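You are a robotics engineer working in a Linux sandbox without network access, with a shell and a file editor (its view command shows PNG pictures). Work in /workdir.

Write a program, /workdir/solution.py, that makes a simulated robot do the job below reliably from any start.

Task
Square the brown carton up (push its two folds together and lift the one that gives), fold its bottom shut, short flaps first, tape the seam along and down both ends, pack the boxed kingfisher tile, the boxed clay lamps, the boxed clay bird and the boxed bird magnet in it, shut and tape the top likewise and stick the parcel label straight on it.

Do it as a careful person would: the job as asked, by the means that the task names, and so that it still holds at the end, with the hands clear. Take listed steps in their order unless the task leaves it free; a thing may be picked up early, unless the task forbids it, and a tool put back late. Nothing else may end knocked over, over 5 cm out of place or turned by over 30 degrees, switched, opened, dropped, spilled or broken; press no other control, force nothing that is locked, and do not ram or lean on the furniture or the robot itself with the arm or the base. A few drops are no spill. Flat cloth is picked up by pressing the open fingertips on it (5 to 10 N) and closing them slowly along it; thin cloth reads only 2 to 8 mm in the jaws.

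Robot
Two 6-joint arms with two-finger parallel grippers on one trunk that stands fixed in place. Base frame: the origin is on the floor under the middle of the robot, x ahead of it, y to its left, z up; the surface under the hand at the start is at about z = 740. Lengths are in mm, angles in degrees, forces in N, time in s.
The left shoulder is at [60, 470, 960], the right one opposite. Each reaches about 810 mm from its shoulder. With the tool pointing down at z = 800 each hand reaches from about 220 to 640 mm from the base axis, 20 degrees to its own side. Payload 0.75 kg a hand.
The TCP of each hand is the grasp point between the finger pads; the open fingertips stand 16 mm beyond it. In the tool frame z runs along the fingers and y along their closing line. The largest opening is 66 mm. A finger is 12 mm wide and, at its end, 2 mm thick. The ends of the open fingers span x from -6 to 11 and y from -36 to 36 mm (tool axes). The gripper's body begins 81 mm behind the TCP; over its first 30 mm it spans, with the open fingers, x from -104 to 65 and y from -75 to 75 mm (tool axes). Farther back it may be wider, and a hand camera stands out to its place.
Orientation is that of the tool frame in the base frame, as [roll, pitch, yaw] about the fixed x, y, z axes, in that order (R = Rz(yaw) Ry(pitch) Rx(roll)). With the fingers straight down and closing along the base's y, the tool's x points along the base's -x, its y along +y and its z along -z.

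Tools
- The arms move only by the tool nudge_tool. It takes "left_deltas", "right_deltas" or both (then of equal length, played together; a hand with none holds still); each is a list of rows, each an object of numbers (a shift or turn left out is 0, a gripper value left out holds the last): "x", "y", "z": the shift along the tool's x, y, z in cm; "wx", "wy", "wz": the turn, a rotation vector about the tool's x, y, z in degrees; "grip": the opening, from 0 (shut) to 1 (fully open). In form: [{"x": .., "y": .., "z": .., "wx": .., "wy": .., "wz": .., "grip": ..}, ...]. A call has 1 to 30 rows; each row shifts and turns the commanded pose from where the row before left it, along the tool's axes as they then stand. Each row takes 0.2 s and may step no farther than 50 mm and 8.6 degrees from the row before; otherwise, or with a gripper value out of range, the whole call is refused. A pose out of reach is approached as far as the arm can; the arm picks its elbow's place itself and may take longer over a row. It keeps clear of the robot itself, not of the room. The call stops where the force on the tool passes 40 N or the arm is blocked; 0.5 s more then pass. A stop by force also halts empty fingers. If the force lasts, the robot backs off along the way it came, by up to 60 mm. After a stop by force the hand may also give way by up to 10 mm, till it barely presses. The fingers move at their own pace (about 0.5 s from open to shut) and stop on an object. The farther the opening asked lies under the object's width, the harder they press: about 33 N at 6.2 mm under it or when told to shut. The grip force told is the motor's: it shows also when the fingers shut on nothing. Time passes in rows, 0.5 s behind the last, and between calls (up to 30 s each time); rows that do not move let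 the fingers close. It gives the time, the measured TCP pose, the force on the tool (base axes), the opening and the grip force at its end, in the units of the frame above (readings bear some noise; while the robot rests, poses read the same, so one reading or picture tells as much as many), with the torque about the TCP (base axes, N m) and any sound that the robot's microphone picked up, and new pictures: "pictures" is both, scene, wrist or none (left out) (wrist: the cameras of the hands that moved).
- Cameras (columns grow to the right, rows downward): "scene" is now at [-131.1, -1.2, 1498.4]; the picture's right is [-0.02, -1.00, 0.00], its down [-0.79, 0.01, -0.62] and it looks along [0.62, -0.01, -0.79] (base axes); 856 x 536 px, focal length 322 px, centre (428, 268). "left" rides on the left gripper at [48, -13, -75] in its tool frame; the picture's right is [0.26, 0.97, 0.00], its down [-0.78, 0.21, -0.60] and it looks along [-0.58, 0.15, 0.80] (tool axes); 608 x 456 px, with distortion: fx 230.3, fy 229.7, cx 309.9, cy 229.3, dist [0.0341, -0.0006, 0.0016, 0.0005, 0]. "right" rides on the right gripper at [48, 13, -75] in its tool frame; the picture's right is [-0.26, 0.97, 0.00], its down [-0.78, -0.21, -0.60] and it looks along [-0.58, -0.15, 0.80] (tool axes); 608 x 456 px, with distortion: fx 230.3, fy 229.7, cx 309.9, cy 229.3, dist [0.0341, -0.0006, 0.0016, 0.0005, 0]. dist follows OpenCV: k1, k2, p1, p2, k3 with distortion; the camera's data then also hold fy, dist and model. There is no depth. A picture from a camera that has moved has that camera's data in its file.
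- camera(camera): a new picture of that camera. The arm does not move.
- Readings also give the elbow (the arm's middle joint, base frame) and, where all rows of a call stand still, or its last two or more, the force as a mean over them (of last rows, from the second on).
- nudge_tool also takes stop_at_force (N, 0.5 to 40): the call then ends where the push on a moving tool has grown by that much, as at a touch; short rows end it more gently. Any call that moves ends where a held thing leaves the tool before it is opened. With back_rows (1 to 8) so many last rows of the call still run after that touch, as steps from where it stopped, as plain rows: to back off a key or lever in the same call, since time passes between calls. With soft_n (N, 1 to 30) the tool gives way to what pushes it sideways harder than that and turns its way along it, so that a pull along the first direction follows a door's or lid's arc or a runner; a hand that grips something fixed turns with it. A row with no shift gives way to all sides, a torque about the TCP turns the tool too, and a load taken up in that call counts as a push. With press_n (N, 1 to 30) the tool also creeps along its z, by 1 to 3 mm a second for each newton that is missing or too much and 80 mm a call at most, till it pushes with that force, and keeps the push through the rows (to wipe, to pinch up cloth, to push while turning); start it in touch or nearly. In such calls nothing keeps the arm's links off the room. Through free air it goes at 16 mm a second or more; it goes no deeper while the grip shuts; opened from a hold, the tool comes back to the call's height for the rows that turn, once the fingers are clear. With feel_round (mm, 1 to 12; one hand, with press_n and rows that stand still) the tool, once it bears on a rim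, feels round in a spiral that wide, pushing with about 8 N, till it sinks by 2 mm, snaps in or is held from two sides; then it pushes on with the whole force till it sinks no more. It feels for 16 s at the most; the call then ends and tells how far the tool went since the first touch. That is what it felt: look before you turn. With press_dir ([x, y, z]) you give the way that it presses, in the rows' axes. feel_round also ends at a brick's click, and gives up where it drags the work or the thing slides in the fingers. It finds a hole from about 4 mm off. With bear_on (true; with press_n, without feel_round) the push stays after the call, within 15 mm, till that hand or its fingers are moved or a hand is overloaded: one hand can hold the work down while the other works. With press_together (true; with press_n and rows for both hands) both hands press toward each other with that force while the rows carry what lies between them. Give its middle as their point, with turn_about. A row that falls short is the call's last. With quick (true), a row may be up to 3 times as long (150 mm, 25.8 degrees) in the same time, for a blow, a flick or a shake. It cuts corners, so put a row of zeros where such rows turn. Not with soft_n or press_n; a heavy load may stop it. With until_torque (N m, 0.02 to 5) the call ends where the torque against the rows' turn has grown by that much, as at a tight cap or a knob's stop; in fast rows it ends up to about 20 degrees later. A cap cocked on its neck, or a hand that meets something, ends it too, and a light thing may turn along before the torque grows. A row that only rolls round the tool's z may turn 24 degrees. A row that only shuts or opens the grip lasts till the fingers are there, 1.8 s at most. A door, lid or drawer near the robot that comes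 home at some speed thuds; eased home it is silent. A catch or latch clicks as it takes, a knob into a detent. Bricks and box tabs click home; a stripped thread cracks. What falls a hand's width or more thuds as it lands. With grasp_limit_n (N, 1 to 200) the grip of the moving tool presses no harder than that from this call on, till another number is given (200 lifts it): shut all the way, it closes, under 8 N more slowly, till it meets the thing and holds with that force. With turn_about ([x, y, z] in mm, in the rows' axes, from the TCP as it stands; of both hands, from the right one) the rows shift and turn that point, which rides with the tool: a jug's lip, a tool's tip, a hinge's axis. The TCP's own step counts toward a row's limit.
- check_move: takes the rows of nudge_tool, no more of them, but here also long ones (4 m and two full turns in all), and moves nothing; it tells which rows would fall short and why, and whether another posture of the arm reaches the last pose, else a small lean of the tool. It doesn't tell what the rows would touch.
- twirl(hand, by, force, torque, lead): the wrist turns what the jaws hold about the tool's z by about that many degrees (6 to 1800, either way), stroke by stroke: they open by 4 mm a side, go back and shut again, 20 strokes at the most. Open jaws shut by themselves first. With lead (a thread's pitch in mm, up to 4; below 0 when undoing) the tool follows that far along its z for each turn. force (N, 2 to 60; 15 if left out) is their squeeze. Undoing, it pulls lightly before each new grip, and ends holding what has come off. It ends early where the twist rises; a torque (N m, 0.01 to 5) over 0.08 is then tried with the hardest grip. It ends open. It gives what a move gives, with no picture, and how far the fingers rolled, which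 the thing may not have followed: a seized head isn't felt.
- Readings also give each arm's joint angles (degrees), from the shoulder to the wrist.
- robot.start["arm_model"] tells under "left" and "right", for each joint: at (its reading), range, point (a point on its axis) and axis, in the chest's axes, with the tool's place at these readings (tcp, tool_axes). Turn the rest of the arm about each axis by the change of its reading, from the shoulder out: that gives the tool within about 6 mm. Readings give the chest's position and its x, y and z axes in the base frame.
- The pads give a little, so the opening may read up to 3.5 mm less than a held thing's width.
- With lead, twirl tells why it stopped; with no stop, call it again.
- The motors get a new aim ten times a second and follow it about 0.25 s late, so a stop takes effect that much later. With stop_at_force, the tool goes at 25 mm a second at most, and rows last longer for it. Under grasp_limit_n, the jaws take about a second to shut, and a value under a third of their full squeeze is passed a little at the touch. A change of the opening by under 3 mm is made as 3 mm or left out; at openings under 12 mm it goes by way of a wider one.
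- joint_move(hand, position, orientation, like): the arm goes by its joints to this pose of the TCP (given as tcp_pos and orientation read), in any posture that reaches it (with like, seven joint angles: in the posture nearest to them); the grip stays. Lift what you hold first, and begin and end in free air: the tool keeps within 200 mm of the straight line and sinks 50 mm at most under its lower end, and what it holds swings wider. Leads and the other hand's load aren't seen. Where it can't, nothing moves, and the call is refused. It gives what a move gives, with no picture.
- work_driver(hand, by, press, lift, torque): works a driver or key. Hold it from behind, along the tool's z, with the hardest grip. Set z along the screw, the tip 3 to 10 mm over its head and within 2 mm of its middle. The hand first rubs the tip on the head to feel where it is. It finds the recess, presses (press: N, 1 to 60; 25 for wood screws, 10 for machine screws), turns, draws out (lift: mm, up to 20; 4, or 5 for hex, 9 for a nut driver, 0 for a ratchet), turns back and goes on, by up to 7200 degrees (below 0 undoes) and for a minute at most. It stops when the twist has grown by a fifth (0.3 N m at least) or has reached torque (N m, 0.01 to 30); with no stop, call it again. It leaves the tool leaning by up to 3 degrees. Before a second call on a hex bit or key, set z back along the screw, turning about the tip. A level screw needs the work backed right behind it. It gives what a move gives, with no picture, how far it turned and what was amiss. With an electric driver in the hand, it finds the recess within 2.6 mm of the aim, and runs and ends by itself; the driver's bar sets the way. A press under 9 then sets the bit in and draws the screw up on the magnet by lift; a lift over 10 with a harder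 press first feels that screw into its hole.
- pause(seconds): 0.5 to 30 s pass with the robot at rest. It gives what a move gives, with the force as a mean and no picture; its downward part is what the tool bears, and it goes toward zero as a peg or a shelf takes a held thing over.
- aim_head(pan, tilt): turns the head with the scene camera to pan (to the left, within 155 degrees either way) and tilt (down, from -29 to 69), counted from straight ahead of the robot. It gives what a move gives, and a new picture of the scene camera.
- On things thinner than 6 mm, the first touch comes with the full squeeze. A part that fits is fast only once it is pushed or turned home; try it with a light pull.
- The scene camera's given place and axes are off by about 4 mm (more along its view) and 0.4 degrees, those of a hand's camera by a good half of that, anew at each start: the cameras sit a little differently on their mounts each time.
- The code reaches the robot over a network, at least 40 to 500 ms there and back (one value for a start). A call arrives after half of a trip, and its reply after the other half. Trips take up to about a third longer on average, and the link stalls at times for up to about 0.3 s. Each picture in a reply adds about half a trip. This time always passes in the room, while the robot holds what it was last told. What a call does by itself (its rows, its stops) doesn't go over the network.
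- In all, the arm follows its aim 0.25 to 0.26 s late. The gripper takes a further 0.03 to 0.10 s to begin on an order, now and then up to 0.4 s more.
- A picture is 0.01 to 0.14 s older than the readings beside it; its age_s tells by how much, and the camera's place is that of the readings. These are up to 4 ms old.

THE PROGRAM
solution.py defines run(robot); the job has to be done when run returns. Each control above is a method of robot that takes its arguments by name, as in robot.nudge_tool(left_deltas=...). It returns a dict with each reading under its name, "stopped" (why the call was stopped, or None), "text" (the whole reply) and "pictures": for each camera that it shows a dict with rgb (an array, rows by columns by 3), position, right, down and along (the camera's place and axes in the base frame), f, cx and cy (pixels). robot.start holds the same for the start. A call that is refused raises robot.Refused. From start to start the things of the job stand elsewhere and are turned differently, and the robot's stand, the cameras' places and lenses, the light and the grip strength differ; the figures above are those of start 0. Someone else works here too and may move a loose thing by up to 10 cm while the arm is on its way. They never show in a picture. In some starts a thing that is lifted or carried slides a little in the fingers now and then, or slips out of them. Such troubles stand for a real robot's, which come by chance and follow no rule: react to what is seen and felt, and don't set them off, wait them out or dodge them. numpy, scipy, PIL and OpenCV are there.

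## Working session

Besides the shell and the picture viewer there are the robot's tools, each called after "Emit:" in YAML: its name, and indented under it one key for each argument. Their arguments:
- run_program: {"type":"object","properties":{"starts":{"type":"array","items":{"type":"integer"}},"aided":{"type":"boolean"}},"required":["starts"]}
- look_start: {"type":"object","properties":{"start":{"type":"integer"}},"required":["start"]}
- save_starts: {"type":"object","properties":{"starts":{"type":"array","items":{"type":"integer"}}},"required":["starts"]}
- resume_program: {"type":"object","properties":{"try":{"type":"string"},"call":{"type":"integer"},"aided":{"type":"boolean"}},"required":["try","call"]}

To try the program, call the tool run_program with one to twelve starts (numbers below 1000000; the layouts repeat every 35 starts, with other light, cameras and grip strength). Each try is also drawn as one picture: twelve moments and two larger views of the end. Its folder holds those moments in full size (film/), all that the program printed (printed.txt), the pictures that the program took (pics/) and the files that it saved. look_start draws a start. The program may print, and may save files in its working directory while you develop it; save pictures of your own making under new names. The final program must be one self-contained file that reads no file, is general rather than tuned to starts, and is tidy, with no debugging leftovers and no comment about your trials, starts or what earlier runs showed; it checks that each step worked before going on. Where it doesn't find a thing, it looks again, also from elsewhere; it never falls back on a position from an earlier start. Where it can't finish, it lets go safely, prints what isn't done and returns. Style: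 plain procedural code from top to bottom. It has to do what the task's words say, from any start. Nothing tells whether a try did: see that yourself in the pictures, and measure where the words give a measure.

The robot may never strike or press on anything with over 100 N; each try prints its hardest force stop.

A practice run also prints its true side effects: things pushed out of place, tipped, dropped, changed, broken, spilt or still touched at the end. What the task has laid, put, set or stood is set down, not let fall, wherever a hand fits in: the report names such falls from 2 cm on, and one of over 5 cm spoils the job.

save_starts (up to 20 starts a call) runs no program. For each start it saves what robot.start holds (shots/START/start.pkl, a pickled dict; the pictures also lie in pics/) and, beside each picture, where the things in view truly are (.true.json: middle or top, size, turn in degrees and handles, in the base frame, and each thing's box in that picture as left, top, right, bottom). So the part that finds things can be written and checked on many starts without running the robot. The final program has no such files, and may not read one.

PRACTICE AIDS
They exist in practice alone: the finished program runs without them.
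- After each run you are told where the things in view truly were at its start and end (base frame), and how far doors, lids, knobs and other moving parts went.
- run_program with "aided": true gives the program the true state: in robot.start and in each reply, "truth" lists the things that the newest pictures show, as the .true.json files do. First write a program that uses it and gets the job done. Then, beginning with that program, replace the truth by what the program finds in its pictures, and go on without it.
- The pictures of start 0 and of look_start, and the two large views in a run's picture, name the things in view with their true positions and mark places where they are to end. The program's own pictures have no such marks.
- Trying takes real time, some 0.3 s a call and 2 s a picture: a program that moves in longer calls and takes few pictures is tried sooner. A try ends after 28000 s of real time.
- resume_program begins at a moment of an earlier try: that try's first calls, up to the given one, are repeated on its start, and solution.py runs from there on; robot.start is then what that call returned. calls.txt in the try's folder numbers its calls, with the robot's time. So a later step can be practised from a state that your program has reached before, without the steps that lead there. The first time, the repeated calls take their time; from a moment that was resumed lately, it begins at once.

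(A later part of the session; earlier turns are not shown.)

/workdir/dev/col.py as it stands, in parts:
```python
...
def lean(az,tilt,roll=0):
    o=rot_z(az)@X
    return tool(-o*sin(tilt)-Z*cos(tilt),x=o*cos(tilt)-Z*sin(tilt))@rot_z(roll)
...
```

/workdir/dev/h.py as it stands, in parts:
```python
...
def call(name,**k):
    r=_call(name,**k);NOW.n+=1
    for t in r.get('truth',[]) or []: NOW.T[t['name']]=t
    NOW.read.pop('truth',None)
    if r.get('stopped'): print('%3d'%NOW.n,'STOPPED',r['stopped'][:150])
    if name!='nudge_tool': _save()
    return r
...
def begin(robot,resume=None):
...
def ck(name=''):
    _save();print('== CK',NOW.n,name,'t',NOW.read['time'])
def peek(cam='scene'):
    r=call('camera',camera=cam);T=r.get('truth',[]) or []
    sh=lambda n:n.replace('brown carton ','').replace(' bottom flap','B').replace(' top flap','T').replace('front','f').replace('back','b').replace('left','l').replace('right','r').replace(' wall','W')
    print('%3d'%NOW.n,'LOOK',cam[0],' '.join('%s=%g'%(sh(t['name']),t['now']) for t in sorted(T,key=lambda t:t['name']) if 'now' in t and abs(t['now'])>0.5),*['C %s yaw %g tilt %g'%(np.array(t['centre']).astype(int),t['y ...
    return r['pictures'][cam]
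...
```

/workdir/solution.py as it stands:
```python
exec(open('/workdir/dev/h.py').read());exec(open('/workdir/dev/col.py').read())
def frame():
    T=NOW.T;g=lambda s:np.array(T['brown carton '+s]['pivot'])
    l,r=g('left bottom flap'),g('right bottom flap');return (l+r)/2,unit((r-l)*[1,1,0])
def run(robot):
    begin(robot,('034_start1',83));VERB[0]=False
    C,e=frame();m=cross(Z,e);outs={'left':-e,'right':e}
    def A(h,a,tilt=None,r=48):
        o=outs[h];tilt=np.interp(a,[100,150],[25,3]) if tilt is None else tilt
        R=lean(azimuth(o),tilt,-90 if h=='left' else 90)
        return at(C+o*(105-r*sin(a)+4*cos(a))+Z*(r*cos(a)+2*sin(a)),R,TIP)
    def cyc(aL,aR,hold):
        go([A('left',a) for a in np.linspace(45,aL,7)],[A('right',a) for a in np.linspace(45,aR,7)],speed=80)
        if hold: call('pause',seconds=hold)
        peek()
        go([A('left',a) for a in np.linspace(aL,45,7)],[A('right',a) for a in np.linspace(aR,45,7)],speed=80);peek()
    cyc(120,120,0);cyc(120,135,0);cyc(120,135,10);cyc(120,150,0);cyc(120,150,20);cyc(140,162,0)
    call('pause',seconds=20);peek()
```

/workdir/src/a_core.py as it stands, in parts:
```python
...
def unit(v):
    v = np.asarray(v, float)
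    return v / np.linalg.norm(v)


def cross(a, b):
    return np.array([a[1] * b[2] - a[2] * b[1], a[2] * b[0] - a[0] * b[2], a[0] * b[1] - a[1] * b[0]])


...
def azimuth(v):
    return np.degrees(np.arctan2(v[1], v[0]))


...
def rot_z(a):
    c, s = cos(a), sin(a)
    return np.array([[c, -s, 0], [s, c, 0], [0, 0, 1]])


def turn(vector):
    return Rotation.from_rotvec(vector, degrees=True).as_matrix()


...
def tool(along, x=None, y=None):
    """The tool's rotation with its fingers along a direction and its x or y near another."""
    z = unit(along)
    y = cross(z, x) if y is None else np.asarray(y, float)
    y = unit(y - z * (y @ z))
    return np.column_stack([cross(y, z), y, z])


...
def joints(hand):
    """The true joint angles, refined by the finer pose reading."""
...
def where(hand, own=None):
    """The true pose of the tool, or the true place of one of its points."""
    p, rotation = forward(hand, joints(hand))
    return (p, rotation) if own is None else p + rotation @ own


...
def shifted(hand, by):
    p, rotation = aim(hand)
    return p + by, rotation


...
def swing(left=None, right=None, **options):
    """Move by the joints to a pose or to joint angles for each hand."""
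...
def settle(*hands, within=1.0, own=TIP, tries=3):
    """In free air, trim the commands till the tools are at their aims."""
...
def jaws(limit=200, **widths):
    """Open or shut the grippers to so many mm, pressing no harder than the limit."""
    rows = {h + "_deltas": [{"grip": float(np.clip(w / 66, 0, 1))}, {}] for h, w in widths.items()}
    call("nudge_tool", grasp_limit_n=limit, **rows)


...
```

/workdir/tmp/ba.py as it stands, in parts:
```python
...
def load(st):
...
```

Emit:
resume_program:
  try: "runs/034_start1"
  call: 83
  aided: true

```text
start 1: the program ran to its end; ended at 197 s after 28 calls; force stops 0; side effects: none; picture: runs/035_start1/film.png
truly, at the start (base frame, mm): brown carton middle [426.0, 110.0, 742.0], turned -88.0 degrees; boxed kingfisher tile middle [507.0, 516.0, 765.0], turned 157.0 degrees; brown carton inside top [382.0, 109.0, 818.0], turned -88.0 degrees; boxed clay lamps middle [310.0, 370.0, 767.0], turned 96.0 degrees; boxed clay bird middle [347.0, 485.0, 770.0], turned -3.0 degrees; boxed bird magnet middle [396.0, 339.0, 763.0], turned 55.0 degrees; parcel label middle [429.0, -378.0, 827.0], turned -92.0 degrees; brown carton back bottom flap middle [343.0, -43.0, 751.0], turned to 0.0 degrees (shut 90.0, open 0.0); brown carton back wall middle [432.0, -40.0, 751.0], turned to 178.0 degrees (shut 90.0, open 0.0); brown carton front bottom flap middle [338.0, 107.0, 742.0], turned to 0.0 degrees (shut 90.0, open 0.0); brown carton left bottom flap middle [340.0, 137.0, 748.0], turned to 0.0 degrees (shut 90.0, open 0.0); brown carton left wall middle [425.0, 140.0, 748.0], turned to 2.0 degrees (shut 90.0, open 0.0); brown carton back top flap middle [521.0, -36.0, 751.0], turned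 to 0.0 degrees (shut 90.0, open 0.0); brown carton front top flap middle [515.0, 114.0, 742.0], turned to 0.0 degrees (shut 90.0, open 0.0); brown carton left top flap middle [510.0, 144.0, 748.0], turned to 0.0 degrees (shut 90.0, open 0.0); order ware board middle [430.0, 384.0, 746.0], turned -88.0 degrees
truly, at the end (base frame, mm): brown carton middle [313.0, -4.0, 866.0], turned -87.0 degrees; boxed kingfisher tile middle [507.0, 516.0, 765.0], turned 157.0 degrees; brown carton inside top [389.0, 0.0, 911.0], turned -87.0 degrees; boxed clay lamps middle [310.0, 370.0, 767.0], turned 96.0 degrees; boxed clay bird middle [347.0, 486.0, 770.0], turned -3.0 degrees; boxed bird magnet middle [396.0, 339.0, 763.0], turned 55.0 degrees; parcel label middle [429.0, -378.0, 827.0], turned -92.0 degrees; brown carton left bottom flap middle [385.0, 66.0, 923.0], turned to 75.4 degrees (shut 90.0, open 0.0); brown carton right bottom flap middle [395.0, -72.0, 911.0], turned to 93.1 degrees (shut 90.0, open 0.0); brown carton left wall middle [384.0, 103.0, 866.0], turned to 87.4 degrees (shut 90.0, open 0.0); brown carton right wall middle [395.0, -110.0, 866.0], turned to 87.4 degrees (shut 90.0, open 0.0); brown carton front bottom flap middle [312.0, -4.0, 955.0], turned to -1.4 degrees (shut 90.0, open 0.0); brown carton back bottom flap middle [467.0, -3.0, 955.0], turned to -0.8 degrees (shut 90.0, open 0.0); brown carton back wall middle [466.0, -3.0, 866.0], turned to 92.6 degrees (shut 90.0, open 0.0); brown carton left top flap middle [384.0, 103.0, 782.0], turned to 0.0 degrees (shut 90.0, open 0.0); brown carton right top flap middle [395.0, -110.0, 782.0], turned to -0.0 degrees (shut 90.0, open 0.0)
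truly, parts that move: brown carton back bottom flap turns from 90 (shut) to 0 (open) degrees: 0 at the start, -1.5 to 0.6 on the way, -0.8 at the end; brown carton back wall turns from 90 (shut) to 0 (open) degrees: 178 at the start, 92.6 to 178 on the way, 92.6 at the end; brown carton front bottom flap turns from 90 (shut) to 0 (open) degrees: 0 at the start, -1.5 to 1.1 on the way, -1.4 at the end; brown carton left bottom flap turns from 90 (shut) to 0 (open) degrees: 0 at the start, -0.2 to 136.4 on the way, 75.4 at the end; brown carton left wall turns from 90 (shut) to 0 (open) degrees: 2 at the start, 2 to 87.4 on the way, 87.4 at the end; brown carton back top flap turns from 90 (shut) to 0 (open) degrees: 0 at the start, 0 to 0 on the way, 0 at the end; brown carton front top flap turns from 90 (shut) to 0 (open) degrees: 0 at the start, 0 to 0 on the way, 0 at the end; brown carton left top flap turns from 90 (shut) to 0 (open) degrees: 0 at the start, 0 to 0 on the way, 0 at the end
 85 LOOK s bB=-1.5 bW=92.6 fB=-1.5 lB=114.6 lW=87.4 rB=112.1 rW=87.4 C [310   0 866] yaw -88 tilt 90
 87 LOOK s bB=-1.5 bW=92.6 fB=-1.5 lB=62.8 lW=87.4 rB=62.1 rW=87.4 C [311   0 866] yaw -88 tilt 90
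 89 LOOK s bB=-1.5 bW=92.6 fB=-1.5 lB=114.5 lW=87.4 rB=128.3 rW=87.4 C [312   1 866] yaw -88 tilt 90
 91 LOOK s bB=-1.5 bW=92.7 fB=-1.5 lB=64.9 lW=87.3 rB=69.4 rW=87.3 C [312   1 866] yaw -87 tilt 90
 94 LOOK s bB=-1.5 bW=92.6 fB=-1.5 lB=113.5 lW=87.4 rB=127.4 rW=87.4 C [312   1 866] yaw -87 tilt 90
 96 LOOK s bB=-1.4 bW=92.6 fB=-1.5 lB=67.1 lW=87.4 rB=76.1 rW=87.4 C [312   1 866] yaw -87 tilt 90
 98 LOOK s bB=-1.4 bW=92.8 fB=-1.5 lB=114.5 lW=87.2 rB=141.1 rW=87.2 C [311   1 866] yaw -87 tilt 90
100 LOOK s bB=-1.4 bW=92.6 fB=-1.5 lB=67.4 lW=87.4 rB=93.8 rW=87.4 C [312   0 866] yaw -87 tilt 90
103 LOOK s bB=-1.3 bW=92.7 fB=-1.4 lB=115 lW=87.3 rB=141 rW=87.3 C [312  -1 866] yaw -88 tilt 90
105 LOOK s bB=-1.4 bW=92.6 fB=-1.4 lB=68.6 lW=87.4 rB=96.9 rW=87.4 C [312  -1 866] yaw -88 tilt 90
107 LOOK s bB=-0.8 bW=92.9 fB=-1.4 lB=136.4 lW=87.1 rB=144.5 rW=87.1 C [312  -4 866] yaw -87 tilt 90
109 LOOK s bB=-0.8 bW=92.6 fB=-1.4 lB=75.4 lW=87.4 rB=93.1 rW=87.4 C [313  -4 866] yaw -87 tilt 90
111 LOOK s bB=-0.8 bW=92.6 fB=-1.4 lB=75.4 lW=87.4 rB=93.1 rW=87.4 C [313  -4 866] yaw -87 tilt 90
```

```bash
cd /workdir
ls runs/024_start1; cat runs/024_start1/solution.py; cat runs/022_start1/solution.py; grep -n "gun" dev/lib.py; cat shots/1/pics/000_scene.true.json | python3 -c "
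import json,sys
for t in json.load(sys.stdin):
    if 'gun' in t['name'] or 'label' in t['name']: print(t)"
```

```text
calls.txt
film
film.png
pics
printed.txt
solution.py
states.pkl
import sys; sys.path.insert(0,'/workdir/dev')
from lib import *
def run(robot):
    begin(robot,('013_start1',4))
    move(right=[shift('right',Z*40),shift('right',Z*180)],v=80,q=True)
    tip=np.array([-183.5,-33.5,-9])
    t=Rz(90)@X;d=np.cross(Z,t)
    def Rg(lean,rock=0): return Rv(d*rock)@Rv(-t*lean)@tool(t,xdir=Z)
    P0=np.array([445,140,764.])
    jmove(right=(P0+Z*80-Rg(25)@tip,Rg(25)),left=([345,255,800],tool([.45,-.7,-.6],xdir=-Z)))
    print(joints('right'));ck('gun')
    move(right=(P0+Z*35-Rg(25)@tip,Rg(25)),q=True)
    move(right=shift('right',-Z*60),v=25,stop_at_force=5)
    look('left',False)
    move(right=shift('right',-Z*20),v=25,hold=5)
    P=S.cmd['right'][0]+Rg(25)@tip
    for rock in (8,-8,0):
        r=move(right=(P-Rg(25,rock)@tip,Rg(25,rock)),v=30,w=10);print(r['right_moment'],r['right_orientation'])
        look('left',False)
    r=move(right=shift('right',d*45),v=25);look('left',False)
    r=move(right=shift('right',d*45),v=25);look('left',False)
    r=move(right=shift('right',Z*70),v=60)
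    look('left',False);look()
import sys; sys.path.insert(0,'/workdir/dev')
from lib import *
def run(robot):
    begin(robot,('021_start1',50))
    e=Rz(-90)@X;f=np.cross(Z,e)
    move(right=shift('right',e*30+Z*5),v=60);look()
    move(right=shift('right',e*50+Z*30),v=60);look()
    move(left=[shift('left',-e*25+Z*25),shift('left',-e*70+Z*120)],v=80);look()
    for i in range(2):
        call('pause',seconds=10);look()
    ck('free')
    for k,t in S.T.items():
        if 'carton' in k: print(k,t.get('centre'),t.get('pivot'),t.get('now'))Traceback (most recent call last):
  File "<string>", line 4, in <module>
    if 'gun' in t['name'] or 'label' in t['name']: print(t)
                ~^^^^^^^^
TypeError: string indices must be integers, not 'str'
```

```bash
cd /workdir && python3 -c "
import json
d=json.load(open('shots/1/pics/000_scene.true.json'))
print(d.keys() if isinstance(d,dict) else type(d))
for k,v in d.items():
    if isinstance(v,list):
        for t in v:
            if isinstance(t,dict) and ('gun' in t['name'] or 'label' in t['name'] or 'board' in t['name']): print(t)
"; cat runs/013_start1/solution.py; head -12 runs/013_start1/printed.txt | cut -c1-200; cat runs/022_start1/printed.txt | cut -c1-200 | head -14
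```

```text
dict_keys(['time_s', 'things'])
{'name': 'parcel label', 'centre': [429.0, -378.0, 827.0], 'size': [76.0, 114.0, 0.0], 'yaw': -92.0, 'tilt': 0, 'foot_top_z': [826.0, 828.0], 'box': [607, 251, 621, 275]}
{'name': 'order ware board', 'centre': [430.0, 384.0, 746.0], 'size': [270.0, 320.0, 12.0], 'yaw': -88.0, 'tilt': 0, 'foot_top_z': [740.0, 752.0], 'box': [197, 230, 345, 340]}
import sys; sys.path.insert(0,'/workdir/dev')
from lib import *
def run(robot):
    begin(robot)
    G=np.array([427,-245,772.]);RG=Rz(-2)
    g=G+RG@[-42,-17,0];R=tool(-Z,Rz(2.5)@RG[:,1])
    jmove(right=(g+Z*70,R),left=([500,290,850],tool([0,-.3,-1],X-.4*Y)),q=True)
    place(right=(g,R),v=60,n=1)
    grip('right',0)
    move(right=[shift('right',Z*40),shift('right',Z*180)],v=80,q=True)
    tip=np.array([-183.5,-33.5,-9])
    first=True
    for az,lean,dz,P0,run_ in ((50,-37,18,[420,-40,764.],30),(50,20,18,[400,-20,764.],-40),(85,30,18,[440,140,764.],80),(50,75,18,[420,-40,764.],30)):
        t=Rz(az)@X;d=np.cross(Z,t)
        Rg=Rv(-t*lean)@tool(t,xdir=Z);P0=np.array(P0)
        if first: jmove(right=(P0+Z*80-Rg@tip,Rg),q=True);first=False;ck('gun')
        move(right=(P0+Z*35-Rg@tip,Rg),q=True)
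        move(right=shift('right',-Z*60),v=25,stop_at_force=5)
        move(right=shift('right',-Z*dz),v=25,hold=5)
        r=move(right=shift('right',d*run_),v=30);print(r['right_moment'],joints('right'))
        r=move(right=shift('right',Z*(dz+55)),v=60)
        look('left',False)
  3 r placed [ 386.  -257.5  774.2] off [1.6 3.  2.2] err [ 4.4  7.8 10.5] F [ 1.1  2.9 10.4] 
  4 r grip 21.8 33.2 
== CK 6 gun t 19.5
  8 r at [ 533.1 -121.1  878.6] err [0. 0. 0.] F [2.9 1.8 1.5] g 21.8 stopped in row 13 (right hand): the force on the tool changed by as much as
  9 r at [ 534.7 -120.5  878. ] err [ 1.6  0.6 17.4] F [-1.7 -2.3  7.9] g 21.8 
 10 r at [ 517.2 -104.8  875.6] err [ 7.1 -3.  15. ] F [4.  1.5 8.3] g 21.8 
[0.18, 0.3, 0.01] [  33.3   44.1  108.3  -17.2  -65.6 -132.4]
 11 r at [ 507.6 -102.5  912.2] err [ -2.5  -0.7 -21.4] F [ 4.   3.  -8.3] g 21.8 
Traceback (most recent call last):
== CK 60 free t 84.0
brown carton [452.0, 73.0, 760.0] None None
brown carton inside None None None
brown carton back bottom flap [369.0, 43.0, 915.0] [407.0, 40.0, 912.0] -1.8
brown carton back wall [457.0, 37.0, 910.0] [452.0, -67.0, 922.0] 111.9
brown carton front bottom flap [364.0, 78.0, 765.0] [402.0, 76.0, 763.0] 0.0
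```

```bash
cd /workdir && cat > dev/e1.py <<'E'
exec(open('/workdir/dev/h.py').read());exec(open('/workdir/dev/col.py').read())
def frame():
    T=NOW.T;g=lambda s:np.array(T['brown carton '+s]['pivot'])
    l,r=g('left bottom flap'),g('right bottom flap');return (l+r)/2,unit((r-l)*[1,1,0])
ROLLER=np.array([-183.5,-33.5,-9])
def gun(P,d,lean_):
    t=cross(d,Z);return at(P,turn(-t*lean_)@tool(t,x=Z),ROLLER)
E
cat > solution.py <<'E'
exec(open('/workdir/dev/e1.py').read())
def run(robot):
    begin(robot,('035_start1',111))
    C,e=frame();m=cross(Z,e);outs={'left':-e,'right':e}
    def A(h,a,r=40):
        o=outs[h];tilt=np.interp(a,[100,160],[25,-6])
        R=lean(azimuth(o),tilt,-90 if h=='left' else 90)
        return at(C+o*(105-r*sin(a)+4*cos(a))+Z*(r*cos(a)+2*sin(a)),R,TIP)
    go(right=shifted('right',Z*60+e*60))
    go([A('left',a) for a in np.linspace(45,162,7)],speed=80);call('pause',seconds=12);peek()
    go([A('left',a) for a in np.linspace(162,45,7)],speed=80);peek()
    go(shifted('left',Z*70-e*30))
    ck('short')
    C,e=frame();m=cross(Z,e);C=C+4*Z;outs={'left':m,'right':-m};r=48
    R={'left':lean(azimuth(-e)-4,43,0),'right':lean(azimuth(e)-10,40,0)}
    P=lambda h,o,z:at(C+outs[h]*(75+o)+Z*z,R[h],TIP)
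    swing(*[P(h,25,98) for h in HANDS])
    go(*[P(h,25,r) for h in HANDS])
    B=lambda h,a:P(h,-r*sin(a)+6*cos(a),r*cos(a)+6*sin(a))
    for part in [(0,15,30),(45,60),(75,90)]:
        if not go(*[[B(h,a) for a in part] for h in HANDS],speed=60): return
        peek()
    call('pause',seconds=10)
    go(*[[B(h,a) for a in (75,60,45,30,20)] for h in HANDS],speed=60);peek()
    go(*[shifted(h,Z*60-aim(h)[1][:,2]*[40,40,0]) for h in HANDS]);peek()
    ck('long')
E
```

```text
(no output)
```

Emit:
resume_program:
  try: "runs/035_start1"
  call: 111
  aided: true

```text
start 1: the program ran to its end; ended at 247 s after 20 calls; force stops 0; side effects: none; picture: runs/036_start1/film.png
truly, at the start (base frame, mm): brown carton middle [426.0, 110.0, 742.0], turned -88.0 degrees; boxed kingfisher tile middle [507.0, 516.0, 765.0], turned 157.0 degrees; brown carton inside top [382.0, 109.0, 818.0], turned -88.0 degrees; boxed clay lamps middle [310.0, 370.0, 767.0], turned 96.0 degrees; boxed clay bird middle [347.0, 485.0, 770.0], turned -3.0 degrees; boxed bird magnet middle [396.0, 339.0, 763.0], turned 55.0 degrees; parcel label middle [429.0, -378.0, 827.0], turned -92.0 degrees; brown carton back bottom flap middle [343.0, -43.0, 751.0], turned to 0.0 degrees (shut 90.0, open 0.0); brown carton back wall middle [432.0, -40.0, 751.0], turned to 178.0 degrees (shut 90.0, open 0.0); brown carton front bottom flap middle [338.0, 107.0, 742.0], turned to 0.0 degrees (shut 90.0, open 0.0); brown carton left bottom flap middle [340.0, 137.0, 748.0], turned to 0.0 degrees (shut 90.0, open 0.0); brown carton left wall middle [425.0, 140.0, 748.0], turned to 2.0 degrees (shut 90.0, open 0.0); brown carton back top flap middle [521.0, -36.0, 751.0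], turned to 0.0 degrees (shut 90.0, open 0.0); brown carton front top flap middle [515.0, 114.0, 742.0], turned to 0.0 degrees (shut 90.0, open 0.0); brown carton left top flap middle [510.0, 144.0, 748.0], turned to 0.0 degrees (shut 90.0, open 0.0); order ware board middle [430.0, 384.0, 746.0], turned -88.0 degrees
truly, at the end (base frame, mm): brown carton middle [307.0, 7.0, 866.0], turned -80.0 degrees; boxed kingfisher tile middle [507.0, 516.0, 765.0], turned 157.0 degrees; brown carton inside top [383.0, 21.0, 911.0], turned -80.0 degrees; boxed clay lamps middle [310.0, 370.0, 767.0], turned 96.0 degrees; boxed clay bird middle [347.0, 486.0, 770.0], turned -3.0 degrees; boxed bird magnet middle [396.0, 339.0, 763.0], turned 55.0 degrees; parcel label middle [429.0, -378.0, 827.0], turned -92.0 degrees; brown carton back bottom flap middle [432.0, 27.0, 943.0], turned to 46.7 degrees (shut 90.0, open 0.0); brown carton front bottom flap middle [335.0, 12.0, 943.0], turned to 48.1 degrees (shut 90.0, open 0.0); brown carton right bottom flap middle [396.0, -48.0, 915.0], turned to 87.8 degrees (shut 90.0, open 0.0); brown carton left bottom flap middle [370.0, 87.0, 915.0], turned to 87.9 degrees (shut 90.0, open 0.0); brown carton back wall middle [459.0, 32.0, 866.0], turned to 91.3 degrees (shut 90.0, open 0.0); brown carton right wall middle [403.0, -86.0, 866.0], turned to 88.7 degrees (shut 90.0, open 0.0); brown carton left wall middle [364.0, 124.0, 866.0], turned to 88.7 degrees (shut 90.0, open 0.0); brown carton back top flap middle [460.0, 32.0, 778.0], turned to -0.8 degrees (shut 90.0, open 0.0); brown carton front top flap middle [309.0, 7.0, 778.0], turned to 2.0 degrees (shut 90.0, open 0.0)
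truly, parts that move: brown carton back bottom flap turns from 90 (shut) to 0 (open) degrees: 0 at the start, -1.5 to 81 on the way, 46.7 at the end; brown carton back wall turns from 90 (shut) to 0 (open) degrees: 178 at the start, 91 to 178 on the way, 91.3 at the end; brown carton front bottom flap turns from 90 (shut) to 0 (open) degrees: 0 at the start, -1.5 to 83.2 on the way, 48.1 at the end; brown carton left bottom flap turns from 90 (shut) to 0 (open) degrees: 0 at the start, 0 to 140.6 on the way, 87.9 at the end; brown carton left wall turns from 90 (shut) to 0 (open) degrees: 2 at the start, 2 to 89 on the way, 88.7 at the end; brown carton back top flap turns from 90 (shut) to 0 (open) degrees: 0 at the start, -1.4 to 0.5 on the way, -0.8 at the end; brown carton front top flap turns from 90 (shut) to 0 (open) degrees: 0 at the start, -0.3 to 3.2 on the way, 2 at the end; brown carton left top flap turns from 90 (shut) to 0 (open) degrees: 0 at the start, 0 to 0 on the way, -0 at the end
112 r tip [ 392.5 -134.2 1005.7] miss [-0.2 -1.  -2.7] F [3.6 3.1 0.5] g 0.0
113 l tip [383.7  83.8 879.1] miss [-1.2 -1.4  3.6] F [-4.   4.4  2.9] g 0.0
115 LOOK s bB=-0.8 bW=92.6 fB=-1.4 fT=1.3 lB=140.6 lW=87.4 rB=86.5 rW=87.4 C [311   8 874] yaw -88 tilt 90
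116 l tip [384.4  76.  943.3] miss [-1.   0.   0.6] F [ 4.5 -4.6  0.1] g 0.0
117 LOOK s bB=-0.7 bW=92.6 fB=-1.4 fT=1.3 lB=91.4 lW=87.4 rB=86.5 rW=87.4 C [312  10 866] yaw -88 tilt 90
118 l tip [ 382.   105.6 1010.1] miss [-1.9 -0.3 -2.6] F [-0.3  0.3 -3.1] g 0.0
== CK 118 short t 219.6
119 l tip [ 487.1   14.5 1015.4] miss [-1.3  0.8  0.4] F [-7.8  5.2 -2.7] g 0.0 | r tip [ 287.4    6.  1012.7] miss [-1.2  0.7 -2.3] F [3.5 4.7 0.5] g 0.0
120 l tip [487.2  15.5 965.3] miss [-1.2  1.8  0.3] F [ 2.  -1.   2.6] g 0.0 | r tip [286.6   5.8 964.9] miss [-2.   0.5 -0.1] F [0.  0.2 1.9] g 0.0
121 l tip [454.8  21.4 960.3] miss [10.2  9.5 -1.3] F [11.8 -2.  -0.1] g 0.0 | r tip [323.9  10.8 962.2] miss [-8.4  3.7  0.6] F [-9.4 -7.1  2.1] g 0.0
122 LOOK s bB=20.7 bW=91.7 fB=16.6 lB=85.5 lW=88.3 rB=86.5 rW=88.3 C [310   7 866] yaw -80 tilt 90
123 l tip [440.8  21.5 956.9] miss [15.9 10.4 10.7] F [13.1 -1.2  2.8] g 0.0 | r tip [343.1  14.1 951.5] miss [-9.   6.2  5.3] F [-9.3 -3.8  4.5] g 0.0
124 LOOK s bB=33.5 bT=-0.9 bW=91 fB=49.5 fT=2.6 lB=87.7 lW=89 rB=86.5 rW=89 C [308   7 866] yaw -80 tilt 90
125 l tip [423.4  13.1 934.6] miss [ 7.9  2.5 11.6] F [5.  0.5 8.1] g 0.0 | r tip [353.8  14.2 932.5] miss [-7.7  5.9  9.5] F [-3.2  3.2  7.2] g 0.0
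126 LOOK s bB=75.6 bT=-1 bW=91.1 fB=78.8 fT=2.8 lB=89.2 lW=88.9 rB=89 rW=88.9 C [307   7 866] yaw -80 tilt 90
128 l tip [451.4  12.9 964.6] miss [-1.2  0.7  0.4] F [-6.1  4.8 -1.8] g 0.0 | r tip [323.4   5.5 960.9] miss [-1.  -1.2 -3.2] F [ 3.5  4.3 -0.6] g 0.0
129 LOOK s bB=46.7 bT=-0.8 bW=91.3 fB=48.1 fT=2 lB=87.9 lW=88.7 rB=87.8 rW=88.7 C [307   7 866] yaw -80 tilt 90
130 l tip [ 452.8   39.6 1023.4] miss [-0.6  0.1 -0.8] F [-1.   0.2 -2.9] g 0.0 | r tip [ 321.1  -18.9 1022.5] miss [ 0.2 -0.2 -1.6] F [ 0.2  0.7 -2.9] g 0.0
131 LOOK s bB=46.7 bT=-0.8 bW=91.3 fB=48.1 fT=2 lB=87.9 lW=88.7 rB=87.8 rW=88.7 C [307   7 866] yaw -80 tilt 90
== CK 131 long t 246.8
```

```bash
cd /workdir && cat > solution.py <<'E'
exec(open('/workdir/dev/e1.py').read())
def run(robot):
    begin(robot,('036_start1',131))
    C,e=frame();m=cross(Z,e);C=C+4*Z;NOW.C,NOW.e=C,e
    G=np.array([427,-245,772.]);RG=rot_z(-2)
    g=G+RG@[-42,-17,0];R=tool(-Z,y=RG[:,1])
    RL=lean(azimuth(-e),35,0);L=C-e*55
    ARM['right'].push_at=np.zeros(3)
    jaws(left=66,right=66)
    go(right=shifted('right',-Y*130))
    swing(at(L+Z*85,RL,TIP),(g+Z*90,R))
    go(at(L+Z*55,RL,TIP),(g+Z*25,R));settle('left',within=1.5);peek()
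    go(at(L+Z*25,RL,TIP),(g,R),speed=40);peek()
    go(at(L+Z*7,RL,TIP),speed=30,push={'left':-Z*8});peek();peek('left')
    settle('right',own=np.zeros(3),within=1.5)
    jaws(right=0)
    ARM['right'].load=3.8;ARM['right'].load_at=np.array([-50,0,-9.]);ARM['right'].push_at=ROLLER
    go(right=[shifted('right',Z*40),shifted('right',Z*180-Y*30)],speed=100)
    ck('gun')
    W=C+e*(108.5+12)-Z*48
    swing(right=gun(W+e*50+Z*20,-e,-5));print(joints('right'))
    go(right=gun(W+e*15,-e,-5));settle('right',own=ROLLER,within=1.5)
    peek();peek('left');peek('right')
    ck('ready')
E
```

```text
(no output)
```

Emit:
resume_program:
  try: "runs/036_start1"
  call: 131
  aided: true

```text
start 1: the program ran to its end; ended at 273 s after 17 calls; force stops 0; side effects: sh gun is still touched; sh carton back bottom is still touched; sh carton front bottom is still touched; picture: runs/037_start1/film.png
truly, at the start (base frame, mm): brown carton middle [426.0, 110.0, 742.0], turned -88.0 degrees; boxed kingfisher tile middle [507.0, 516.0, 765.0], turned 157.0 degrees; brown carton inside top [382.0, 109.0, 818.0], turned -88.0 degrees; boxed clay lamps middle [310.0, 370.0, 767.0], turned 96.0 degrees; boxed clay bird middle [347.0, 485.0, 770.0], turned -3.0 degrees; boxed bird magnet middle [396.0, 339.0, 763.0], turned 55.0 degrees; parcel label middle [429.0, -378.0, 827.0], turned -92.0 degrees; brown carton back bottom flap middle [343.0, -43.0, 751.0], turned to 0.0 degrees (shut 90.0, open 0.0); brown carton back wall middle [432.0, -40.0, 751.0], turned to 178.0 degrees (shut 90.0, open 0.0); brown carton front bottom flap middle [338.0, 107.0, 742.0], turned to 0.0 degrees (shut 90.0, open 0.0); brown carton left bottom flap middle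 [340.0, 137.0, 748.0], turned to 0.0 degrees (shut 90.0, open 0.0); brown carton left wall middle [425.0, 140.0, 748.0], turned to 2.0 degrees (shut 90.0, open 0.0); brown carton back top flap middle [521.0, -36.0, 751.0], turned to 0.0 degrees (shut 90.0, open 0.0); brown carton front top flap middle [515.0, 114.0, 742.0], turned to 0.0 degrees (shut 90.0, open 0.0); brown carton left top flap middle [510.0, 144.0, 748.0], turned to 0.0 degrees (shut 90.0, open 0.0); order ware board middle [430.0, 384.0, 746.0], turned -88.0 degrees
truly, at the end (base frame, mm): brown carton middle [308.0, 7.0, 866.0], turned -80.0 degrees; boxed kingfisher tile middle [507.0, 516.0, 765.0], turned 157.0 degrees; brown carton inside top [383.0, 21.0, 911.0], turned -80.0 degrees; boxed clay lamps middle [310.0, 370.0, 767.0], turned 96.0 degrees; boxed clay bird middle [347.0, 486.0, 770.0], turned -3.0 degrees; boxed bird magnet middle [396.0, 339.0, 763.0], turned 55.0 degrees; parcel label middle [429.0, -378.0, 827.0], turned -92.0 degrees; brown carton left bottom flap middle [371.0, 87.0, 914.0], turned to 89.4 degrees (shut 90.0, open 0.0); brown carton front bottom flap middle [345.0, 14.0, 922.0], turned to 83.0 degrees (shut 90.0, open 0.0); brown carton back bottom flap middle [422.0, 25.0, 922.0], turned to 83.2 degrees (shut 90.0, open 0.0); blue tape gun middle [451.0, -171.0, 1003.0], turned 14.0 degrees; brown carton left wall middle [365.0, 125.0, 866.0], turned to 88.7 degrees (shut 90.0, open 0.0); brown carton back wall middle [460.0, 32.0, 866.0], turned to 91.3 degrees (shut 90.0, open 0.0); brown carton right bottom flap middle [397.0, -48.0, 914.0], turned to 89.4 degrees (shut 90.0, open 0.0); brown carton left top flap middle [365.0, 125.0, 782.0], turned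 to -0.0 degrees (shut 90.0, open 0.0); brown carton right wall middle [403.0, -86.0, 866.0], turned to 88.7 degrees (shut 90.0, open 0.0)
truly, parts that move: brown carton back bottom flap turns from 90 (shut) to 0 (open) degrees: 0 at the start, -0.8 to 83.2 on the way, 83.2 at the end; brown carton back wall turns from 90 (shut) to 0 (open) degrees: 178 at the start, 91 to 178 on the way, 91.3 at the end; brown carton front bottom flap turns from 90 (shut) to 0 (open) degrees: 0 at the start, -1.4 to 83.2 on the way, 83 at the end; brown carton left bottom flap turns from 90 (shut) to 0 (open) degrees: 0 at the start, 0 to 140.6 on the way, 89.4 at the end; brown carton left wall turns from 90 (shut) to 0 (open) degrees: 2 at the start, 2 to 89 on the way, 88.7 at the end; brown carton back top flap turns from 90 (shut) to 0 (open) degrees: 0 at the start, -1.4 to 0.5 on the way, -0.8 at the end; brown carton front top flap turns from 90 (shut) to 0 (open) degrees: 0 at the start, -0.3 to 3.2 on the way, 2 at the end; brown carton left top flap turns from 90 (shut) to 0 (open) degrees: 0 at the start, 0 to 0 on the way, -0 at the end
132 jaws {'left': (65.8, 0.0), 'right': (65.8, 0.0)}
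133 r tip [ 319.2 -159.2 1035.3] miss [-0.4 -0.3 -1.1] F [3.2 3.2 0.1] g 65.8
134 l tip [ 372.8   73.1 1001.8] miss [-0.7  0.1 -0.2] F [ 4.5 -4.2  0.7] g 65.8 | r tip [ 385.3 -260.3  860.3] miss [ 0.8  0.2 -1.7] F [-3.5 -2.3 -0.1] g 65.8
135 l tip [372.6  72.8 972.7] miss [-0.8 -0.3  0.7] F [ 1.2 -0.9  2.2] g 65.8 | r tip [ 385.1 -261.7  796.6] miss [ 0.7 -1.1 -0.4] F [0.4 0.7 1.8] g 65.8
136 LOOK s bB=46.7 bW=91.3 fB=48.1 lB=87.9 lW=88.7 rB=87.8 C [307   7 866] yaw -80 tilt 90
137 l tip [372.3  70.9 948.5] miss [-1.2 -2.1  6.5] F [0.6 0.1 7. ] g 66.0 | r tip [ 384.5 -261.5  771.7] miss [ 0.1 -1.  -0.3] F [-0.2  0.1  2.4] g 65.8
138 LOOK s bB=61.9 bW=91.3 fB=59.1 lB=88.4 lW=88.7 rB=88.5 C [308   7 866] yaw -80 tilt 90
139 l tip [373.   69.6 930.7] miss [-0.5 -3.5  6.7] F [ 1.4 -0.7 11.9] g 65.3
140 LOOK s bB=80.9 bW=91.3 fB=80.5 lB=89.3 lW=88.7 rB=89.3 C [308   7 866] yaw -80 tilt 90
141 LOOK l bB=80.9 bW=91.3 fB=80.6 lB=89.3 lW=88.7 rB=89.3 C [308   7 866] yaw -80 tilt 90
142 jaws {'right': (21.8, 33.1)}
143 r tip [ 569.6 -326.1  962.3] miss [2.9 4.3 1.3] F [ 3.1  2.1 -7.8] g 21.8
== CK 143 gun t 264.9
144 r tip [ 413.9 -147.9  884.3] miss [-0.8  0.7 -4.7] F [ 3.3  4.  -6.1] g 21.8
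[ 53.5   1.5 128.7  55.4 -55.7 146.1]
145 r tip [ 407.2 -113.9  868.3] miss [-1.   0.3 -0.7] F [-1.7 -3.9 -3.2] g 21.8
146 LOOK s bB=83.2 bW=91.3 fB=83 lB=89.4 lW=88.7 rB=89.4 rW=88.7 C [308   7 866] yaw -80 tilt 90
147 LOOK l bB=83.2 bW=91.3 fB=83 lB=89.4 lW=88.7 rB=89.4 rW=88.7 C [308   7 866] yaw -80 tilt 90
148 LOOK r bB=83.2 bW=91.3 fB=83 lB=89.4 lW=88.7 rB=89.4 rW=88.7 C [308   7 866] yaw -80 tilt 90
== CK 148 ready t 272.2
```

View /workdir/runs/037_start1/film.png

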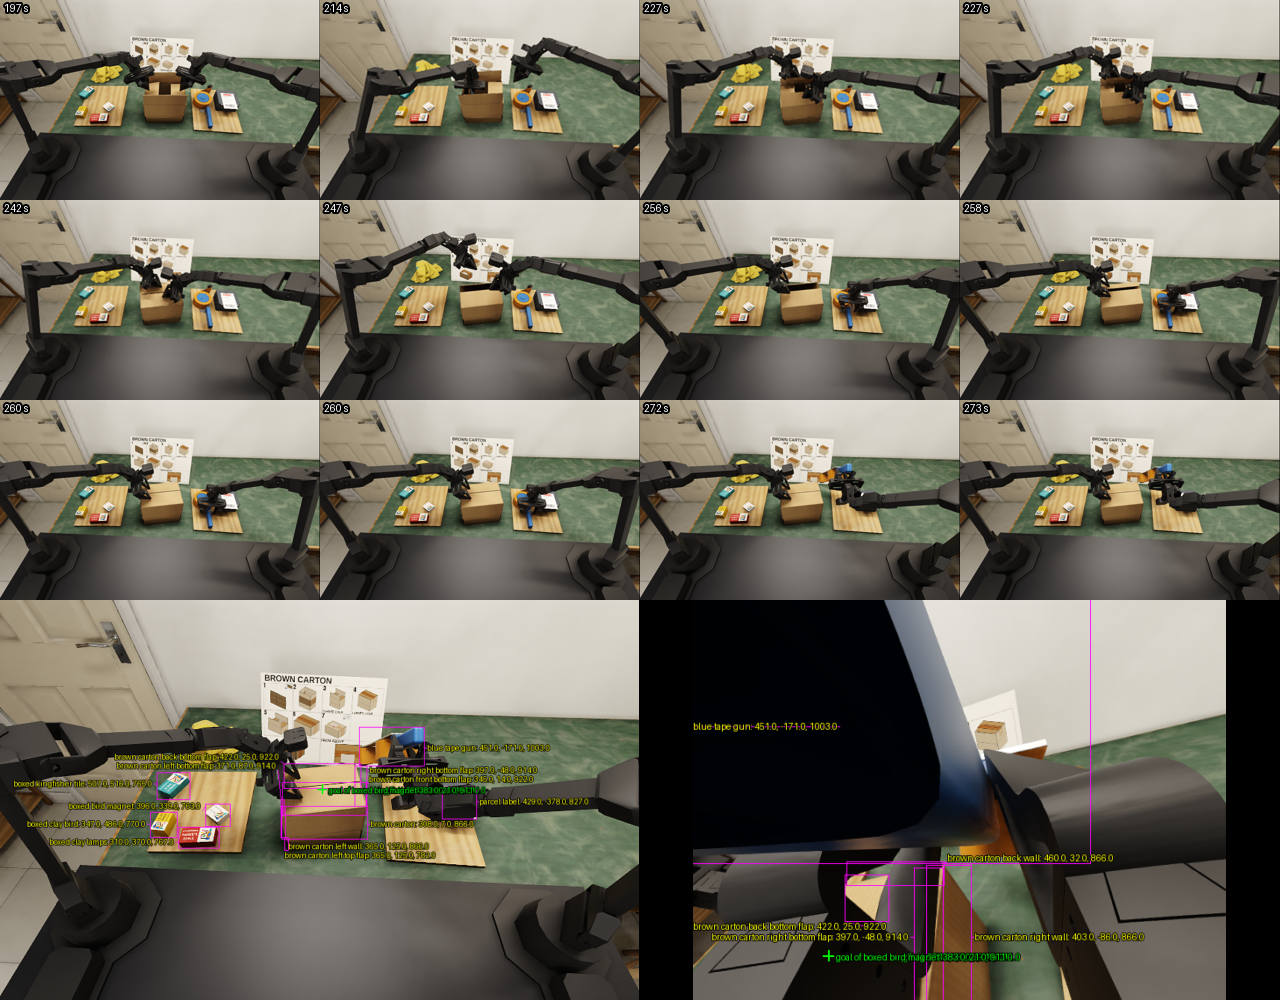

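```bash
cd /workdir
ls runs/037_start1/pics runs/037_start1/film
```

```text
runs/037_start1/film:
00_197s.png
01_214s.png
02_227s.png
03_227s.png
04_242s.png
05_247s.png
06_256s.png
07_258s.png
08_260s.png
09_260s.png
10_272s.png
11_273s.png

runs/037_start1/pics:
169_scene.json
169_scene.png
174_scene.json
174_scene.png
176_scene.json
176_scene.png
178_scene.json
178_scene.png
179_left.json
179_left.png
184_scene.json
184_scene.png
185_left.json
185_left.png
186_right.json
186_right.png
```

```bash
cd /workdir && python3 - <<'E'
import cv2,numpy as np
d='runs/037_start1/'
a=cv2.imread(d+'pics/184_scene.png')[110:340,330:620];a=cv2.resize(a,None,fx=2.1,fy=2.1,interpolation=cv2.INTER_CUBIC)
b=cv2.imread(d+'pics/185_left.png')[::-1,::-1];c=cv2.imread(d+'pics/186_right.png')[::-1,::-1];e=cv2.imread(d+'pics/179_left.png')[::-1,::-1]
a=cv2.resize(a,(608,456))
cv2.imwrite('tmp/a.png',np.vstack([np.hstack([a,b]),np.hstack([c,e])]))
E
cat runs/037_start1/pics/184_scene.true.json 2>/dev/null | head -c 300; python3 - <<'E'
import pickle,sys
sys.path.insert(0,'/workdir/dev')
exec(open('/workdir/dev/h.py').read())
f=open('/workdir/runs/037_start1/states.pkl','rb')
try:
    while True:
        d=pickle.load(f)
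except EOFError: pass
print(d[1]['T']['blue tape gun'])
E
```

```text
{'name': 'blue tape gun', 'centre': [451.0, -171.0, 1003.0], 'size': [307.0, 125.0, 58.0], 'yaw': 14.0, 'tilt': 129, 'foot_top_z': [861.0, 1145.0], 'handles': [[391.0, -169.0, 1077.0]]}
```

View /workdir/tmp/a.png

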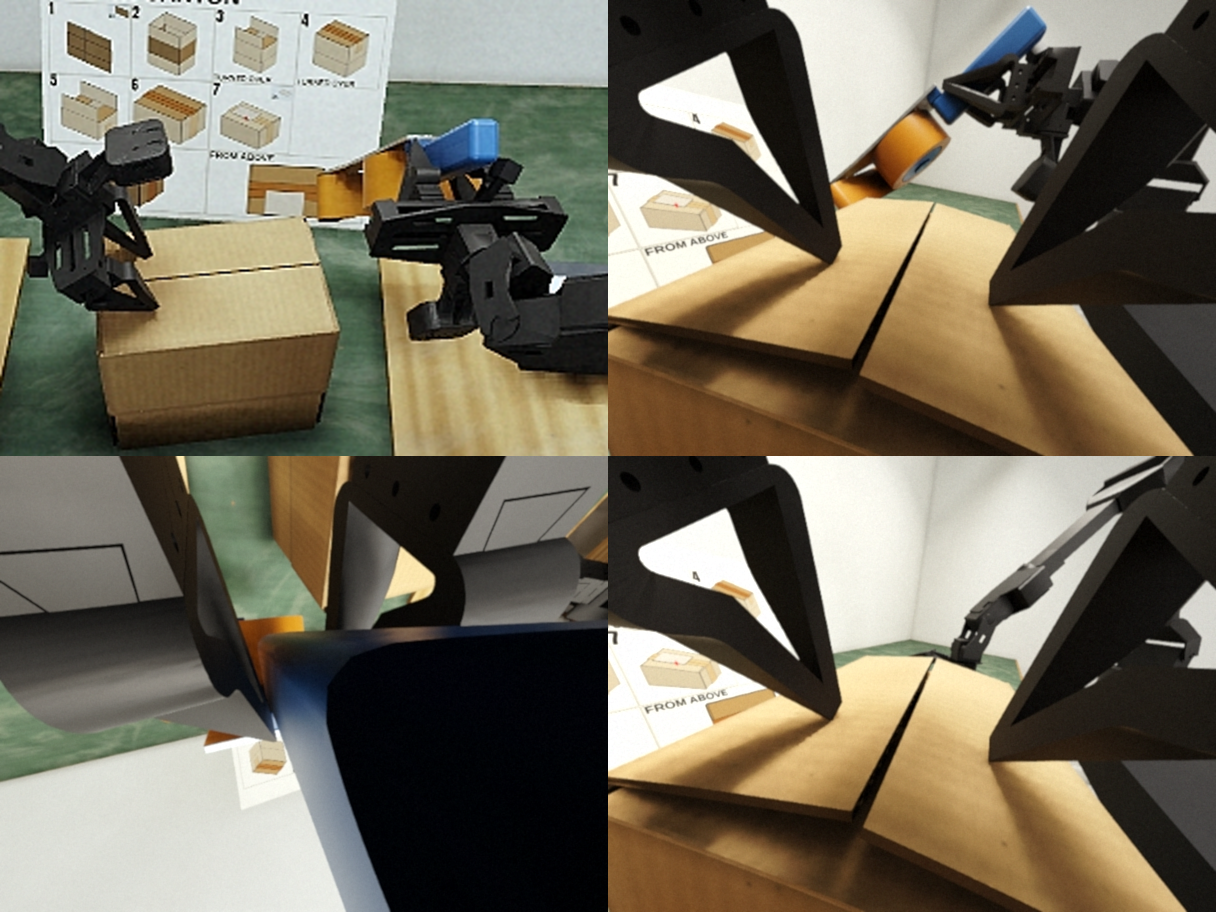

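```bash
cd /workdir && cat > dev/e1.py <<'E'
exec(open('/workdir/dev/h.py').read());exec(open('/workdir/dev/col.py').read())
def frame():
    T=NOW.T;g=lambda s:np.array(T['brown carton '+s]['pivot'])
    l,r=g('left bottom flap'),g('right bottom flap');return (l+r)/2,unit((r-l)*[1,1,0])
def gun_true(show=True):
    # gun axes (u,v,g) and roller in the tool frame, from truth
    T=NOW.T['blue tape gun'];p,R=where('right');c=np.array(T['centre']);hd=np.array(T['handles'][0])
    s=NOW.gunflip if hasattr(NOW,'gunflip') else 1
    v=R[:,1]*s;w=c-hd;u=unit(w-v*(w@v));G=np.column_stack([u,v,cross(u,v)])
    Gt=R.T@G;roller=R.T@(c+G@[141.5,-50.5,0]-p)
    if show: print('   gun phi %.1f w.v %.1f |w| %.1f roller'%(np.degrees(np.arcsin(Gt[2,0])),w@v,np.linalg.norm(w)),roller,'world',p+R@roller,'tilt',T['tilt'])
    return Gt,roller
def gun(P,d,lean_):
    t=cross(d,Z);G=turn(-t*lean_)@np.column_stack([-Z,-d,-t]);return at(P,G@NOW.Gt.T,NOW.roller)
E
cat > solution.py <<'E'
exec(open('/workdir/dev/e1.py').read())
def run(robot):
    begin(robot,('037_start1',148))
    NOW.Gt,NOW.roller=gun_true();ARM['right'].push_at=NOW.roller;ARM['right'].load_at=NOW.roller*.35
    C,e=NOW.C,NOW.e;d=-e
    go(left=shifted('left',-Z*4),push={'left':-Z*12})
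    W=C+e*(108.5+12)-Z*50
    go(right=[gun(W+e*60,d,-30),gun(W+e*25,d,-60)]);settle('right',own=NOW.roller,within=1.5);print(joints('right'));peek();gun_true()
    go(right=gun(W,d,-60),speed=30);peek();gun_true()
    go(right=gun(W,d,-60),push={'right':d*4},rest=4);peek();gun_true()
    ck('wall')
    go(right=gun(W+Z*50,d,-55),speed=30);peek();gun_true()
    E=C+e*105+Z*0
    for a,l in((30,-45),(60,-30),(90,-15)):
        o=e*cos(a)+Z*sin(a)
        go(right=gun(E+o*15.5,d,l),push={'right':-o*5},speed=30,spin=20)
    peek();gun_true()
    go(right=gun(C+e*50+Z*15.5,d,-15),push={'right':-Z*8},speed=40);peek();gun_true();peek('left')
    go(right=gun(C+e*0+Z*15.5,d,-15),speed=40);peek();gun_true();peek('left')
E
```

```text
(no output)
```

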